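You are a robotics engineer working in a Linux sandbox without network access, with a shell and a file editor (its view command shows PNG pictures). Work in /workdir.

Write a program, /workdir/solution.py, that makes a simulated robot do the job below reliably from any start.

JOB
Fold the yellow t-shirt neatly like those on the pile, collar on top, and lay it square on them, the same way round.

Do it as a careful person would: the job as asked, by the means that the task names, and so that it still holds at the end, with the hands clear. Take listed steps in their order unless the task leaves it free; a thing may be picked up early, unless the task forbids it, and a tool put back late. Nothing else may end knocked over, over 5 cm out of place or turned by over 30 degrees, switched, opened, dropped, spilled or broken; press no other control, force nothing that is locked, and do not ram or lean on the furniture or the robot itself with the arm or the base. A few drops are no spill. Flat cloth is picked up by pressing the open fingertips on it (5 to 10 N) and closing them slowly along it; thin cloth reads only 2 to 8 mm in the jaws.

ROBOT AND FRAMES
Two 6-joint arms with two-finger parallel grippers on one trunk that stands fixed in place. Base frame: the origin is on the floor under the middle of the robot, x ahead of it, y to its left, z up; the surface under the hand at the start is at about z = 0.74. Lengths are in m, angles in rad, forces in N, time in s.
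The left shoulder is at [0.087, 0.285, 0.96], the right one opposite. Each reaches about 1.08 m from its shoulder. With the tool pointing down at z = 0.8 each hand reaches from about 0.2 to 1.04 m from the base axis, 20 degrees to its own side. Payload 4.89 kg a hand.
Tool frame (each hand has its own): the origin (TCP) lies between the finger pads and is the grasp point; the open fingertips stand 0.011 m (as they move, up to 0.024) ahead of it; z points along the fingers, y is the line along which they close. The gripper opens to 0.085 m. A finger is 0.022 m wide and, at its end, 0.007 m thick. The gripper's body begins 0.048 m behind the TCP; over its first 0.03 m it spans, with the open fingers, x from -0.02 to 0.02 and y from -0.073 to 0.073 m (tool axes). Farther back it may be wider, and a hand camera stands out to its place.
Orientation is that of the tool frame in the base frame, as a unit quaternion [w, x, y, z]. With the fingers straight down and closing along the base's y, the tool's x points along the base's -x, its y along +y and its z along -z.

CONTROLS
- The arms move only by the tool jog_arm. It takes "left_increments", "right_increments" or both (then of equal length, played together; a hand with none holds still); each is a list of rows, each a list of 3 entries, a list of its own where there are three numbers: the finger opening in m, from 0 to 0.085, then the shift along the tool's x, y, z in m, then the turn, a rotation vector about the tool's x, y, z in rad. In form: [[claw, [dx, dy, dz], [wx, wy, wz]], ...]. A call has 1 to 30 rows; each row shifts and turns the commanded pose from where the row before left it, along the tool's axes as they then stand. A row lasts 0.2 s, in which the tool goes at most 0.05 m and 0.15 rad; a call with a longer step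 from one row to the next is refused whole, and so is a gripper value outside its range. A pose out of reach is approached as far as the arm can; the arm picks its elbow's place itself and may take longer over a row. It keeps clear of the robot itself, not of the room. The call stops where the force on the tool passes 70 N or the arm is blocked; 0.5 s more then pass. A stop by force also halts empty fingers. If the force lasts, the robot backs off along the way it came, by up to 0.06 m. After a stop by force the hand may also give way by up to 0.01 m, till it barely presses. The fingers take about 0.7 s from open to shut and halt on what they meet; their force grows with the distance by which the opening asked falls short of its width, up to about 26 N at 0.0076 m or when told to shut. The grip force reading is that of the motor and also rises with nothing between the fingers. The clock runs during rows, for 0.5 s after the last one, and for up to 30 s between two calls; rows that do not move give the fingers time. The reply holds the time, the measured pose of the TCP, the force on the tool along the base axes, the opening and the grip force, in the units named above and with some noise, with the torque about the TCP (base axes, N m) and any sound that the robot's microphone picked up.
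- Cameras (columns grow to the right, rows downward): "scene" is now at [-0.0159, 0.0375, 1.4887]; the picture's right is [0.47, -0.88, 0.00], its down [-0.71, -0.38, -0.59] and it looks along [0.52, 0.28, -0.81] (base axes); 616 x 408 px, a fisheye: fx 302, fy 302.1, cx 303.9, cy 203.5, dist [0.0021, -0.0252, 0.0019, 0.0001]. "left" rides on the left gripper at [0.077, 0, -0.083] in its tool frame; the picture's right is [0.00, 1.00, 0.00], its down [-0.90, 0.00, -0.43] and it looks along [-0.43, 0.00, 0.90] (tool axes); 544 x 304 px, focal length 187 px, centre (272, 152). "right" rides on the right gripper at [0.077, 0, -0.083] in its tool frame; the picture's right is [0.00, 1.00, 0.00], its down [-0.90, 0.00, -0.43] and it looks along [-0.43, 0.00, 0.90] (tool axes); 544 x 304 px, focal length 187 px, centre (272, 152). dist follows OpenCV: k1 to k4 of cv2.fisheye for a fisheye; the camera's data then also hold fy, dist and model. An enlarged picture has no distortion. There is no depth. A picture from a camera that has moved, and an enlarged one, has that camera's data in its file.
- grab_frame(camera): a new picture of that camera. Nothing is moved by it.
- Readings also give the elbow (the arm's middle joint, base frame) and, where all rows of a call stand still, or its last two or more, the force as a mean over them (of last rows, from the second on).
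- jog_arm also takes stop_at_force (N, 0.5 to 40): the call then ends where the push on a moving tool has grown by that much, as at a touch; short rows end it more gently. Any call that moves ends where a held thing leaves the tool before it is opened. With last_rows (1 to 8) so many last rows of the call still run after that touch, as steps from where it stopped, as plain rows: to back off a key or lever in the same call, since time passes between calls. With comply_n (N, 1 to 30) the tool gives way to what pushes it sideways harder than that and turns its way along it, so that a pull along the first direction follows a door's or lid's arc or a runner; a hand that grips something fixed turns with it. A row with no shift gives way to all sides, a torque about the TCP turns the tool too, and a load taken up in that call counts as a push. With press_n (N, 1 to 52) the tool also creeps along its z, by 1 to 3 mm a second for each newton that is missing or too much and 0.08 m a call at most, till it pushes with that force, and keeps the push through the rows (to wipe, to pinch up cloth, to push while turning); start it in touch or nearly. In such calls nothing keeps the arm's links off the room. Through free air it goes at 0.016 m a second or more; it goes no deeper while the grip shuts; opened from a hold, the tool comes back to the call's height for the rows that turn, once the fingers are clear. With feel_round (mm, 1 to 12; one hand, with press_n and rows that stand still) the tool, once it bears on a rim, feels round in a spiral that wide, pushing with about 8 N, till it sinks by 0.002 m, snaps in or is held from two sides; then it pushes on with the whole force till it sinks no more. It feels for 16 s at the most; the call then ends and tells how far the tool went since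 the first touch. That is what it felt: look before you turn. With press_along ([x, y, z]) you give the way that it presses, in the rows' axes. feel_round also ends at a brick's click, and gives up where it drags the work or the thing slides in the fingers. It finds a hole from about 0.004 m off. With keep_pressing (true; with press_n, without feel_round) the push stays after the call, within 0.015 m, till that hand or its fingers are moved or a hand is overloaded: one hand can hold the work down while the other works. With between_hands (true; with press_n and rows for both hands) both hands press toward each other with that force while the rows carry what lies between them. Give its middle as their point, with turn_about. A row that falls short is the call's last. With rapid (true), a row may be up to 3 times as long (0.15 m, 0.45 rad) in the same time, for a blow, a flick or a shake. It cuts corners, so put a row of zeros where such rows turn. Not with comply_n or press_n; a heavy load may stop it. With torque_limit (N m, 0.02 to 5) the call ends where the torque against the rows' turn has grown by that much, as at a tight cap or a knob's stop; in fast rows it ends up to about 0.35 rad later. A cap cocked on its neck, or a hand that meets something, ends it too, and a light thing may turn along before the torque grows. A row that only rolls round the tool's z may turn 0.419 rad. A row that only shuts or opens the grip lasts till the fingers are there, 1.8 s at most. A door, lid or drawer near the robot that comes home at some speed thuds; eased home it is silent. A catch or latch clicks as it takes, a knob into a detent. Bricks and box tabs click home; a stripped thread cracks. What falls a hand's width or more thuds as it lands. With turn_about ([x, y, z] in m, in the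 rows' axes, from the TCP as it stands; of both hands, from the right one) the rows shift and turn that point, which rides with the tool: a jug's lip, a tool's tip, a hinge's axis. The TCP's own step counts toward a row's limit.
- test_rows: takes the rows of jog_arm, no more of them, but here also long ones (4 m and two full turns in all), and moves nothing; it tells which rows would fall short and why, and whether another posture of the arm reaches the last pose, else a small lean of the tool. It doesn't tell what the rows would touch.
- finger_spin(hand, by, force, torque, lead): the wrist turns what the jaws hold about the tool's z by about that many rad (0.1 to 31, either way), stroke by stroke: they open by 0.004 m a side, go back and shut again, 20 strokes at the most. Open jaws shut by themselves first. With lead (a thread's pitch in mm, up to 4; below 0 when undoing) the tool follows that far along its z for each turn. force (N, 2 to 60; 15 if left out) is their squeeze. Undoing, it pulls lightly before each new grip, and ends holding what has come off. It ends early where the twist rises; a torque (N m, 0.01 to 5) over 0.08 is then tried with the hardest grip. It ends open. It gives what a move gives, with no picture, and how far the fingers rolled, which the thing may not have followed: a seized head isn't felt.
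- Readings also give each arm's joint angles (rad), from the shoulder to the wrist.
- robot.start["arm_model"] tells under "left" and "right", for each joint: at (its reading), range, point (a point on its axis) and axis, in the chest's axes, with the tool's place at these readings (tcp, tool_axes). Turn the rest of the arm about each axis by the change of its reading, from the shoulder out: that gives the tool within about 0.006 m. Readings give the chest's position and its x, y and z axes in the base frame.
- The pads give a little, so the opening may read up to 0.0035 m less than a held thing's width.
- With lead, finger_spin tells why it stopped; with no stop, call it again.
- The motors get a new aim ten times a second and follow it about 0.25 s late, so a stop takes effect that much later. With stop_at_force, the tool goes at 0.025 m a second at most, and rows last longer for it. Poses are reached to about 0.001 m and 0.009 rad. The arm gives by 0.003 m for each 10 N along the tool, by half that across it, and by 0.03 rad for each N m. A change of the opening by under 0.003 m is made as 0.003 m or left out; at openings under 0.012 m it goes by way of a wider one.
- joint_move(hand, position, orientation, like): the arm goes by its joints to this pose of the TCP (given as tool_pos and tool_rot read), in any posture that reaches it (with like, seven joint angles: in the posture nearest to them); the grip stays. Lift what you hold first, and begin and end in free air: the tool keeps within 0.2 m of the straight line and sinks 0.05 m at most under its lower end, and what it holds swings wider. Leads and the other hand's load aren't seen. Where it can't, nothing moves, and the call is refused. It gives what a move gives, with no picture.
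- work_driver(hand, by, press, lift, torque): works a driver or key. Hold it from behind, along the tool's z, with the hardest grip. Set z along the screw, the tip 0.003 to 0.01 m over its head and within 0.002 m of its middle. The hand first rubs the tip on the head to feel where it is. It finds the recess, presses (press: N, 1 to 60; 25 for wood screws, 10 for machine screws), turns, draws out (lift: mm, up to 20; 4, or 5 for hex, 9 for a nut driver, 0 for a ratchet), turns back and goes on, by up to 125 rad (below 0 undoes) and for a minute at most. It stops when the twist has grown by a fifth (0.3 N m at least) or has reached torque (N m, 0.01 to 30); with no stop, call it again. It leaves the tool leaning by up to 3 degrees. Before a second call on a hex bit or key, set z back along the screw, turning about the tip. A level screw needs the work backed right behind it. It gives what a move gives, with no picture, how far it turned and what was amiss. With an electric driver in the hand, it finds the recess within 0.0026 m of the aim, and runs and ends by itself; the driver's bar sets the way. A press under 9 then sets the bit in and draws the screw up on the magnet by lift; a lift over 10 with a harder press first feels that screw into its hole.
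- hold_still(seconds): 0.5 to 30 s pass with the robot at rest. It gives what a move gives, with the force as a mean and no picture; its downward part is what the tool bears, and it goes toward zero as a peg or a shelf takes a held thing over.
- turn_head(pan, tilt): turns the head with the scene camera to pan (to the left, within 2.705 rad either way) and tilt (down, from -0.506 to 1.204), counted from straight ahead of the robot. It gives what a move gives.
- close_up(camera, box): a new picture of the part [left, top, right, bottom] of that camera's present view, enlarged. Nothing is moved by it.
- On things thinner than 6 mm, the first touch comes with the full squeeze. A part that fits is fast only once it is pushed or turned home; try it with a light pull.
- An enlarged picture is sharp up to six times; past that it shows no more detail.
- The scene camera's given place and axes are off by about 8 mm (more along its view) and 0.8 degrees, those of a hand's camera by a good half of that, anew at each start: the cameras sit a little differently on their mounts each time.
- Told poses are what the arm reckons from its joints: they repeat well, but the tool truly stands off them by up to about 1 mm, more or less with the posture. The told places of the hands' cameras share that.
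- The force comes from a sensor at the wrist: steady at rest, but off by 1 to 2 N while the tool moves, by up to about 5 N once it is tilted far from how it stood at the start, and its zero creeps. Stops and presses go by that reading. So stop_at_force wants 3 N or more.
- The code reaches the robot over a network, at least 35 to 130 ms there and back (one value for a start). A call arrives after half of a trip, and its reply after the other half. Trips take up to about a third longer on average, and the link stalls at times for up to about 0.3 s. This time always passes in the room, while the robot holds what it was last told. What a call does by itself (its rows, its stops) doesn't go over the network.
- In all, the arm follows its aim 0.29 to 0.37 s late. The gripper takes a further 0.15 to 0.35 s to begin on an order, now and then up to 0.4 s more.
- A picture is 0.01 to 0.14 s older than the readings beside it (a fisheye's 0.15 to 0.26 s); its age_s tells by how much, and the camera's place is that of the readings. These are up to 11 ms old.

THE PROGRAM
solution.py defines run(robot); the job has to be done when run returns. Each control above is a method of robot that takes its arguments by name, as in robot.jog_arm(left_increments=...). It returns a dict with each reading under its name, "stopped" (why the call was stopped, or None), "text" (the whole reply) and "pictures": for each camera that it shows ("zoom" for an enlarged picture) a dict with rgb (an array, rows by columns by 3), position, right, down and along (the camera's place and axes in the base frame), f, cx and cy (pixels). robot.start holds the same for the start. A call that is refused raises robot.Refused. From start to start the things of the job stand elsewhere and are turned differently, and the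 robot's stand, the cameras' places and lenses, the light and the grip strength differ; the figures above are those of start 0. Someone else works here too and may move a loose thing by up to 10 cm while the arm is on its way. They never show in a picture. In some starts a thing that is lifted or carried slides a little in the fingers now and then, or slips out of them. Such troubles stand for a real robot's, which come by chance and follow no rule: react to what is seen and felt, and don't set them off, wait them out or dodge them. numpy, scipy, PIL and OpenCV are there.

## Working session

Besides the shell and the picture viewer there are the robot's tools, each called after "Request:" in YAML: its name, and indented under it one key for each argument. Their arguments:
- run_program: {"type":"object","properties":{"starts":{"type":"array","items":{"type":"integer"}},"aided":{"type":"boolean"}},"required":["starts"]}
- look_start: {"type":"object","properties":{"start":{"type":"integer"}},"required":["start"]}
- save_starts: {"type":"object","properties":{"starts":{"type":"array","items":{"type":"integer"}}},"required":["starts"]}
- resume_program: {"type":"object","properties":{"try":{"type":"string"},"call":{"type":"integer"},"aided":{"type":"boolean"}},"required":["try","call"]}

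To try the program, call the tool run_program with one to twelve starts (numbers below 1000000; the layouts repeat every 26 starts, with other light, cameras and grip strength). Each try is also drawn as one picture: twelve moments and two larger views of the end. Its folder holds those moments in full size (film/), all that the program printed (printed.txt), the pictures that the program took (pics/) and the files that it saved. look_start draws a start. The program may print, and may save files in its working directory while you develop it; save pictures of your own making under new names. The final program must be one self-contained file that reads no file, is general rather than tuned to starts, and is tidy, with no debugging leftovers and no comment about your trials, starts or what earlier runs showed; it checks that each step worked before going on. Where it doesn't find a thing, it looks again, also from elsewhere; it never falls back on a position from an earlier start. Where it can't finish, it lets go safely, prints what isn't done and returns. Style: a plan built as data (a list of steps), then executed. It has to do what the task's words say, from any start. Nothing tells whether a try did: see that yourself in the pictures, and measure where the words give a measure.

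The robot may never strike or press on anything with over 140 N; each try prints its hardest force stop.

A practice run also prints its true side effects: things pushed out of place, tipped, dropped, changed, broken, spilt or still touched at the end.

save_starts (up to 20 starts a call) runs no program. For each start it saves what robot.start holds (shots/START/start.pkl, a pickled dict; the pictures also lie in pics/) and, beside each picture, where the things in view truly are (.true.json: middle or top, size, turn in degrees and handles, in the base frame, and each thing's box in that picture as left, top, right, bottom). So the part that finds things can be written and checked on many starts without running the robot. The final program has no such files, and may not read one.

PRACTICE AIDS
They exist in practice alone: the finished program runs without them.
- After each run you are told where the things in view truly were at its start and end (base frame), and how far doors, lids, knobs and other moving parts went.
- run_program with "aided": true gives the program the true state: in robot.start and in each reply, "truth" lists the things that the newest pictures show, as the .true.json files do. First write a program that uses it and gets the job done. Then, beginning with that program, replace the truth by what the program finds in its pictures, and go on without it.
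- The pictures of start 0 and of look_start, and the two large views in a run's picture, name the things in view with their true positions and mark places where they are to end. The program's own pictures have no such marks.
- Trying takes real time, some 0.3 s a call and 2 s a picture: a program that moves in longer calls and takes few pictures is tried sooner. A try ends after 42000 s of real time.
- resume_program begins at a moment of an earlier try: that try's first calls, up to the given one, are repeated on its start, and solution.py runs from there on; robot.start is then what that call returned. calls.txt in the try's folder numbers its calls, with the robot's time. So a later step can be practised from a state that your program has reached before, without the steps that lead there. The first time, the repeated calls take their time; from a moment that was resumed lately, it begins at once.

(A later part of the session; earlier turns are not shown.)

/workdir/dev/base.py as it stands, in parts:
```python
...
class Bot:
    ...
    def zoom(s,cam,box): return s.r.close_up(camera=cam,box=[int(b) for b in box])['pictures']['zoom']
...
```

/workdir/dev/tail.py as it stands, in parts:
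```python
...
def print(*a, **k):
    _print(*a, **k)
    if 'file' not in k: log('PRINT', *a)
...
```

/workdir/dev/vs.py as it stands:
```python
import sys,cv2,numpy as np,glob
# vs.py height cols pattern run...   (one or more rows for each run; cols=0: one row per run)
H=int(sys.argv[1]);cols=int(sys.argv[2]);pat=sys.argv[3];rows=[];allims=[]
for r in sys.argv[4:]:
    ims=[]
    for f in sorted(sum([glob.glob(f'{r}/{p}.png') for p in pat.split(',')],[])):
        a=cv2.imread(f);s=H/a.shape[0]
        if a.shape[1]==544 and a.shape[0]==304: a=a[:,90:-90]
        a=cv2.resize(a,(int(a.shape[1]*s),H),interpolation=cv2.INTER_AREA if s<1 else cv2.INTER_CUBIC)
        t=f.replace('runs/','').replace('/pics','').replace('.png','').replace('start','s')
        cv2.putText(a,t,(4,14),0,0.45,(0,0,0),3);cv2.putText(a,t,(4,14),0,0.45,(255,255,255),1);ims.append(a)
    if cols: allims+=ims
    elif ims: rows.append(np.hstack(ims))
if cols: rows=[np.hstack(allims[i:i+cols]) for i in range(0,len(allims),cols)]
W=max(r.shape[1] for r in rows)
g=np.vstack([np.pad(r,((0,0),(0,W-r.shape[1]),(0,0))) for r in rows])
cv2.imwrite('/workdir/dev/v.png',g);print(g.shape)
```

View /workdir/dev/v1.png

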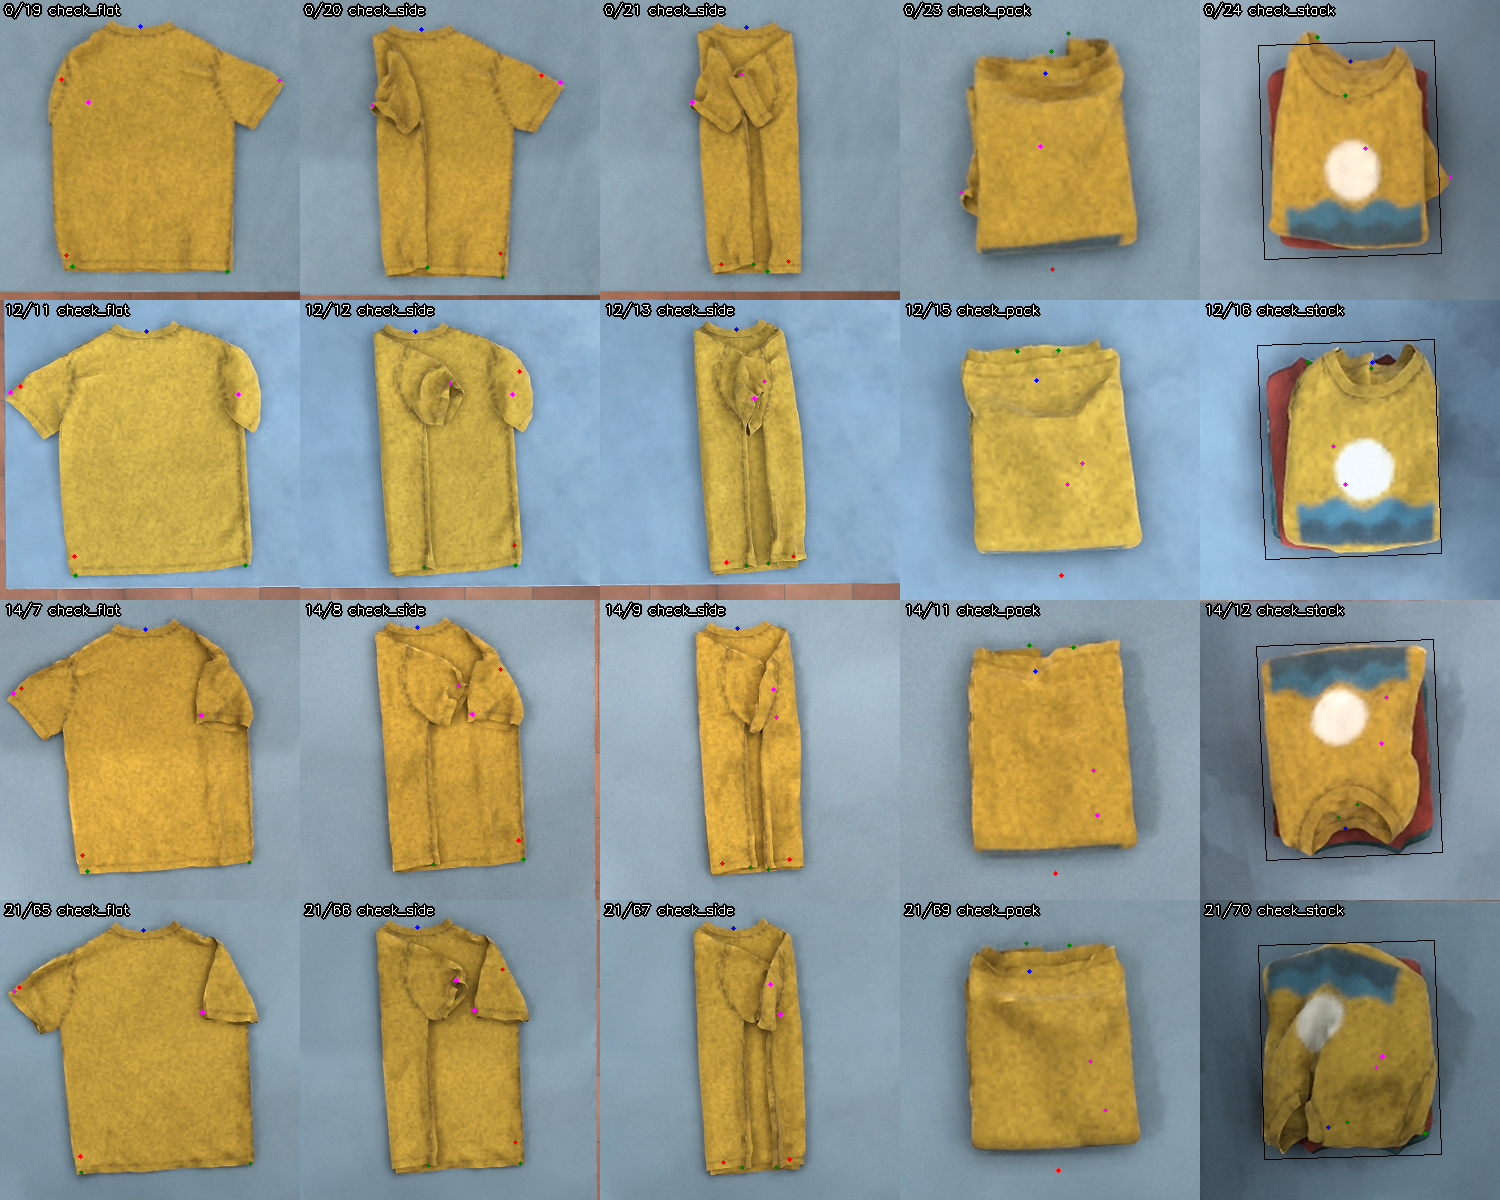

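View /workdir/dev/v.png

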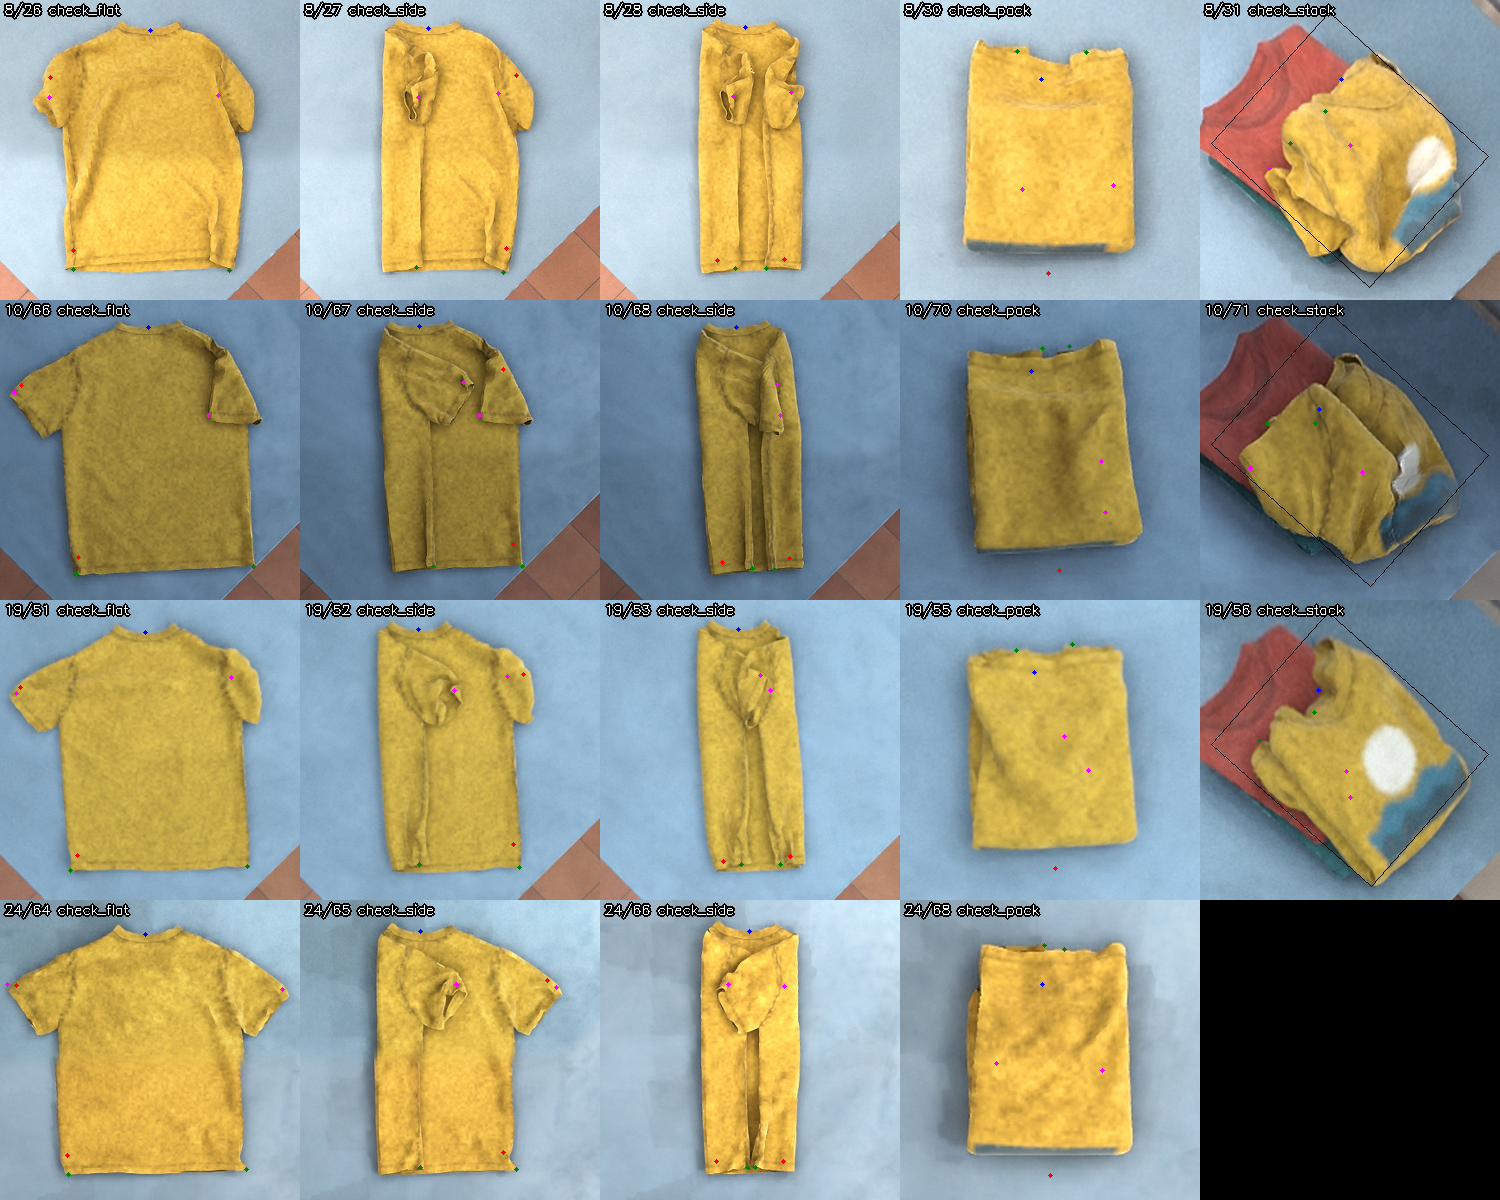

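```bash
cd /workdir && for s in 8 10 19; do grep PILE runs/020_start$s/log.txt | cut -c1-200; done; tail -14 runs/020_start19/log.txt | cut -c1-420; python3 - <<'EOF'
import cv2,glob,numpy as np
ims=[cv2.resize(cv2.imread(sorted(glob.glob(f'/workdir/runs/020_start{s}/pics/*zoom.png'))[-1]),(640,358)) for s in (19,8,21)]
f=[cv2.imread(sorted(glob.glob(f'/workdir/runs/020_start{s}/film/*'))[-1]) for s in (19,8,21)]
print([x.shape for x in f], sorted(glob.glob(f'/workdir/runs/020_start19/film/*')))
f=[cv2.resize(x,(640,int(640*x.shape[0]/x.shape[1]))) for x in f]
cv2.imwrite('/workdir/dev/v.png',np.vstack([np.hstack(ims),np.hstack(f)]))
EOF
```

```text
[   46] PILE [ 1.142 -0.517] [0.665 0.746] 0.219 0.18 0.038 [0.655 0.105] {'folded red t-shirt': {'name': 'folded red t-shirt', 'centre': [1.138, -0.509, 0.771], 'size': [0.189, 0.229, 0.021], 'yaw': 
[10276] PILE [ 1.142 -0.516] [0.672 0.741] 0.219 0.18 0.038 [0.668 0.074] {'folded red t-shirt': {'name': 'folded red t-shirt', 'centre': [1.138, -0.509, 0.771], 'size': [0.189, 0.229, 0.021], 'yaw': 
[   54] PILE [ 1.144 -0.585] [0.668 0.744] 0.219 0.18 0.034 [0.8  0.09] {'folded red t-shirt': {'name': 'folded red t-shirt', 'centre': [1.138, -0.58, 0.771], 'size': [0.189, 0.229, 0.021], 'yaw': -44
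[20410] PILE [ 1.143 -0.584] [0.668 0.744] 0.22 0.18 0.034 [0.772 0.11 ] {'folded red t-shirt': {'name': 'folded red t-shirt', 'centre': [1.138, -0.58, 0.771], 'size': [0.189, 0.229, 0.021], 'yaw': -4
[   43] PILE [ 1.14  -0.443] [0.665 0.747] 0.216 0.178 0.038 [0.535 0.105] {'folded red t-shirt': {'name': 'folded red t-shirt', 'centre': [1.138, -0.438, 0.771], 'size': [0.189, 0.229, 0.021], 'yaw':
[16154] PILE [ 1.14  -0.443] [0.663 0.748] 0.216 0.177 0.038 [0.421 0.088] {'folded red t-shirt': {'name': 'folded red t-shirt', 'centre': [1.138, -0.438, 0.771], 'size': [0.189, 0.229, 0.021], 'yaw':
[16163] STEP turn it over onto the pile call 421
[16165] PERFORM {'right': array([0.698, 0.129, 0.765, 1.622, 0.899, 0.046, 0.05 ])}
[16175]   #422 t=1149.6 l:[0.359 0.309 1.025] F[-0.2, -0.8, -0.8] w0.0852 r:[0.677 0.13  0.88 ] F[3.3, 2.0, -2.3] w0.0504 
[16229]   #424 t=1153.3 l:[0.359 0.309 1.025] F[-0.4, -0.2, -0.4] w0.0852 r:[0.73 0.13 0.78] F[3.0, 3.1, -2.8] w0.006 
[16405]   #425 t=1160.7 l:[0.359 0.309 1.025] F[-0.1, -0.6, -0.1] w0.0852 r:[ 1.096 -0.36   1.03 ] F[2.7, 3.2, -3.7] w0.0044 
[16580]   #426 t=1167.9 l:[0.359 0.309 1.025] F[0.1, -0.5, 0.0] w0.0852 r:[ 1.043 -0.553  0.923] F[2.6, 3.7, -3.3] w0.0356 
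[16580] STEP check that it lies square on the pile call 426
[16593]   #427 t=1170.5 l:[0.359 0.309 1.025] F[0.2, -0.4, -0.1] w0.0852 r:[ 0.979 -0.439  1.114] F[2.7, 2.7, -1.4] w0.0852 
[16594] LOOK 56 call 428 area 0.026 {'name': 'yellow t-shirt', 'centre': [1.119, -0.467, 0.788], 'corners': [[1.001, -0.47, 0.773], [1.125, -0.586, 0.761], [1.241, -0.407, 0.807], [1.129, -0.336, 0.792]], 'top_z': 0.824, 'own_corners': [[1.15, -0.346, 0.792], [1.18, -0.405, 0.791], [1.089, -0.444, 0.803], [1.117, -0.439, 0.789]], 'lies_open': 0.23, 'neck': [1.203, -0.409, 0.787]}
[16594] PACK {'frame': (array([ 1.133, -0.45 ]), array([0.726, 0.687])), 'length': 0.234, 'width': 0.172, 'sticking_out': 0.007, 'fill': 0.836}
[16594] PRINT Offset (np.float64(-0.010129112600772434), np.float64(0.001085331204961349)) -0.08742594772620554 0.2342578595673272 0.17248708040660776 0.9104742311134612
[16594] STEP take the hands clear call 428
[16601]   #429 t=1174.4 l:[0.359 0.309 1.025] F[-0.2, -0.7, -0.2] w0.0852 r:[ 0.36  -0.31   1.022] F[0.8, 0.5, 0.0] w0.0852 
[16601] PRINT Done: the folded shirt lies on the pile.
[(400, 640, 3), (400, 640, 3), (400, 640, 3)] ['/workdir/runs/020_start19/film/00_0s.png', '/workdir/runs/020_start19/film/01_41s.png', '/workdir/runs/020_start19/film/02_78s.png', '/workdir/runs/020_start19/film/03_148s.png', '/workdir/runs/020_start19/film/04_218s.png', '/workdir/runs/020_start19/film/05_307s.png', '/workdir/runs/020_start19/film/06_418s.png', '/workdir/runs/020_start19/film/07_600s.png', '/workdir/runs/020_start19/film/08_767s.png', '/workdir/runs/020_start19/film/09_907s.png', '/workdir/runs/020_start19/film/10_1049s.png', '/workdir/runs/020_start19/film/11_1174s.png']
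```

View /workdir/dev/v.png

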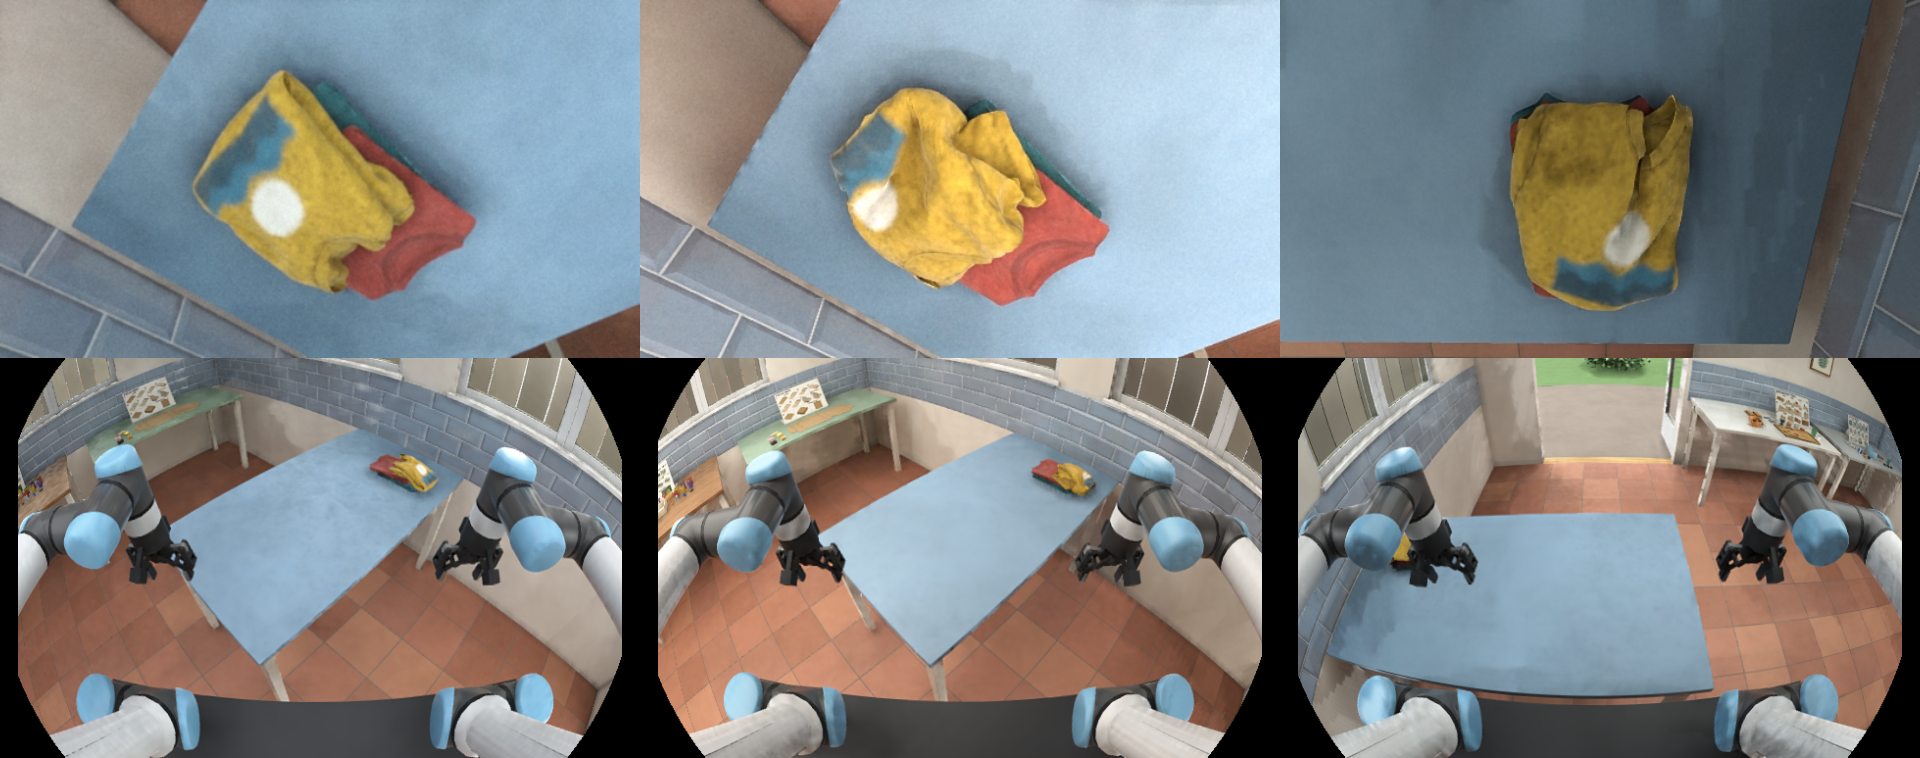

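```bash
cd /workdir && cat runs/009_start29/solution.py | tail -42 | cut -c1-200; echo ------; cat runs/010_start29/solution.py | tail -32 | cut -c1-200; python3 dev/vs.py 260 7 'v*' runs/009_start29 runs/010_start29
```

```text
    F=0.088
    act(arms,[fold_track(o+uu*u-(edge(uu)-0.012)*v,v,edge(uu)-0.012-F,0.03) for uu in(0.03,0.335)])
    O=top(robot,arms,'two',c,z=0.75)
    U,W=(O-o)@u,(O-o)@v; L=U.max(); u0=np.median(U[(abs(W)<0.06)&(U<0.1)]); log('L',L,u0,W.min(),W.max())
    mid=(np.median(W[(W>0.05)&(U>0.3)&(U<0.38)])+np.median(W[(W<-0.05)&(U>0.3)&(U<0.38)]))/2
    tr=[]
    for s in(1,-1):
        l=mid+s*0.068; ua=np.max(U[abs(W-l)<0.006])-0.016; ue=u0+(L-ua)-0.003
        P=lambda a:o+a*u+l*v; y=jaw_yaw(u); r=(ua-ue)/2
        tr.append([pose(P(ua),0.1,y,opening=0.04),pose(P(ua),0.02,y,opening=0.04),pose(P(ua),0.002,y,opening=0.04),pose(P(ua),0.002,y),
          pose(P(ua-0.02),0.05,y),pose(P(ua-0.75*r),0.85*r,y),pose(P(ua-1.15*r),0.9*r,y,0.2*u),pose(P(ue+0.04),0.085,y,0.6*u),pose(P(ue),0.028,y,0.8*u),
          pose(P(ue),0.028,y,0.8*u,0.025),pose(P(ue-0.035),0.035,y,0.8*u,0.025),pose(P(ue-0.035),0.13,y,opening=0.025)])
    act(arms,tr,[7],lambda j,opt:shot(robot,'halfway',[0.55,0,0.8]))
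    O=top(robot,arms,'half',[0.52,-0.02],z=0.755,half=0.2)
    U,W=(O-o)@u,(O-o)@v
    K=o+u*np.median(U[(U>U.max()-0.03)&(W>0)&(W<0.06)])+v*np.median(W[(W>0.05)&(U>U.max()-0.1)&(U<U.max()-0.02)])
    d=unit(0.11*u+0.09*v); g=K-0.028*d; log('K',K,g)
    pc=np.array([0.545,-0.665]); pu=along(np.radians(1)); pv=left_of(pu)
    de=-unit(0.11*pu+0.09*pv); ge=pc-0.11*pu-0.09*pv-0.028*de
    ell=0.18
    A0,A1=g-ell*d,ge-ell*de
    s=np.linspace(0,1,200)[:,None]; B=[A0,A0+0.50*d,A1-0.42*de,A1]
    A=(1-s)**3*B[0]+3*s*(1-s)**2*B[1]+3*s*s*(1-s)*B[2]+s**3*B[3]
    Tn=np.gradient(A,axis=0); Tn/=np.linalg.norm(Tn,axis=1)[:,None]; G=A+ell*Tn
    hd=np.unwrap(np.arctan2(Tn[:,1],Tn[:,0])); S=np.r_[0,np.cumsum(np.linalg.norm(np.diff(G,axis=0),axis=1))]
    a=0.9; op=0.045; h=0.001+(op/2+0.007)*np.sin(a)-0.002*np.cos(a); y=hd[0]-np.pi/2
    t=[pose(g+0.05*d,0.12,y,-a*d,op),pose(g+0.05*d,h,y,-a*d,op),pose(g+0.025*d,h,y,-a*d,op),pose(g,h,y,-a*d,op),pose(g,h,y,-a*d)]
    cuts=[4,5]; marks=[0.45,0.27,0.15]
    for left in np.linspace(S[-1],0,int(S[-1]/0.04))[1:]:
        i=min(199,np.searchsorted(S,S[-1]-left))
        t.append(pose(G[i],np.interp(left,[0,0.06,0.30,0.40],[0.058,0.08,0.08,0.025]),hd[i]-np.pi/2,-a*Tn[i]))
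        if marks and left<marks[0]: marks.pop(0); cuts.append(len(t))
    cuts.append(len(t)); y=hd[-1]-np.pi/2
    t+=[pose(ge,0.062,y,-a*de,0.03),pose(ge+0.045*de,0.062,y,-a*de,0.03),pose(ge+0.045*de,0.16,y,opening=0.03)]
    log(np.array(t))
    def hook(j,opt):
        p=arms.at['right']
        if j==cuts[2]: robot.turn_head(pan=-0.45,tilt=0.8)
        save(f'drag{j}',robot.grab_frame(camera='right')['pictures']['right']['rgb'])
        if j>5: shot(robot,f'drag{j}s',p[:3]+0.1*np.append(unit(p[4:6]),0))
    act(arms,[t],cuts,hook,('right',))
    top(robot,arms,'pile',pc,'right',z=0.79,half=0.2)
------
    U,W=(O-o)@u,(O-o)@v; L=U.max(); u0=np.median(U[(abs(W)<0.06)&(U<0.1)]); log('L',L,u0,W.min(),W.max())
    tr=[]
    for s in(1,-1):
        l=s*0.058; ua=u0+0.018; ue=L-0.02-0.018
        P=lambda a:o+a*u+l*v; y=jaw_yaw(u); r=(ue-ua)/2; b=-s*0.15*v
        tr.append([pose(P(ua),0.1,y,b,0.042),pose(P(ua),0.02,y,b,0.042),pose(P(ua),0.003,y,b,0.042),pose(P(ua),0.003,y,b),
          pose(P(ua+0.02),0.05,y,b),pose(P(ua+0.75*r),0.85*r,y,b),pose(P(ua+1.15*r),0.9*r,y,b),pose(P(ue-0.04),0.085,y,b-0.1*u),pose(P(ue),0.03,y,b-0.2*u),
          pose(P(ue),0.03,y,b-0.2*u,0.025),pose(P(ue+0.03),0.042,y,b-0.2*u,0.025),pose(P(ue+0.03),0.13,y,b,0.025)])
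    act(arms,tr,[7],lambda j,opt:shot(robot,'halfway',[0.65,0,0.8]))
    O=top(robot,arms,'half',[0.68,-0.02],z=0.755,half=0.2)
    shot(robot,'half',[0.68,0,0.76],0.17)
    U,W=(O-o)@u,(O-o)@v
    mid=(np.median(W[(W>0.05)&(U<U.min()+0.1)&(U>U.min()+0.02)])+np.median(W[(W<-0.05)&(U<U.min()+0.1)&(U>U.min()+0.02)]))/2
    K=o+u*np.median(U[(U<U.min()+0.03)&(abs(W)<0.04)])+v*mid
    g=K+0.026*u; log('K',K,g,U.max()-U.min())
    pc=np.array([0.545,-0.665]); pu=along(np.radians(1)); ge=pc-(0.11-0.026)*pu
    a=0.9; op=0.05; h=0.001+(op/2+0.007)*np.sin(a)-0.002*np.cos(a); y=jaw_yaw(u); y2=y+wrap(bearing(pu)-bearing(u))-np.pi
    t=[pose(g-0.05*u,0.12,y,a*u,op),pose(g-0.05*u,h,y,a*u,op),pose(g-0.025*u,h,y,a*u,op),pose(g,h,y,a*u,op),pose(g,h,y,a*u),
       pose(g+0.02*u,0.10,y,0.7*u),pose(g+0.08*u,0.19,y,0.3*u),pose(g+0.14*u,0.25,y),
       pose([0.74,-0.35],0.28,(y+y2)/2),pose(pc+0.17*pu,0.27,y2),
       pose(pc+0.11*pu,0.245,y2,0.1*pu),pose(pc+0.03*pu,0.18,y2,0.45*pu),
       pose(ge+0.04*pu,0.11,y2,0.8*pu),pose(ge,0.062,y2,a*pu),
       pose(ge,0.064,y2,a*pu,0.035),pose(ge-0.045*pu,0.064,y2,a*pu,0.035),pose(ge-0.045*pu,0.17,y2,0.5*pu,0.035)]
    cuts=[5,8,10,12,14]
    def hook(j,opt):
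        p=arms.at['right']
        if j==10: robot.turn_head(pan=-0.55,tilt=0.8)
        save(f'drag{j}',robot.grab_frame(camera='right')['pictures']['right']['rgb'])
        if j>5: shot(robot,f'drag{j}s',p[:3]+[0.03,0,-0.07])
    act(arms,[t],cuts,hook,('right',))
    top(robot,arms,'pile',pc,'right',z=0.80,half=0.2)
    shot(robot,'end',[*pc,0.79],0.17)
(1300, 1973, 3)
```

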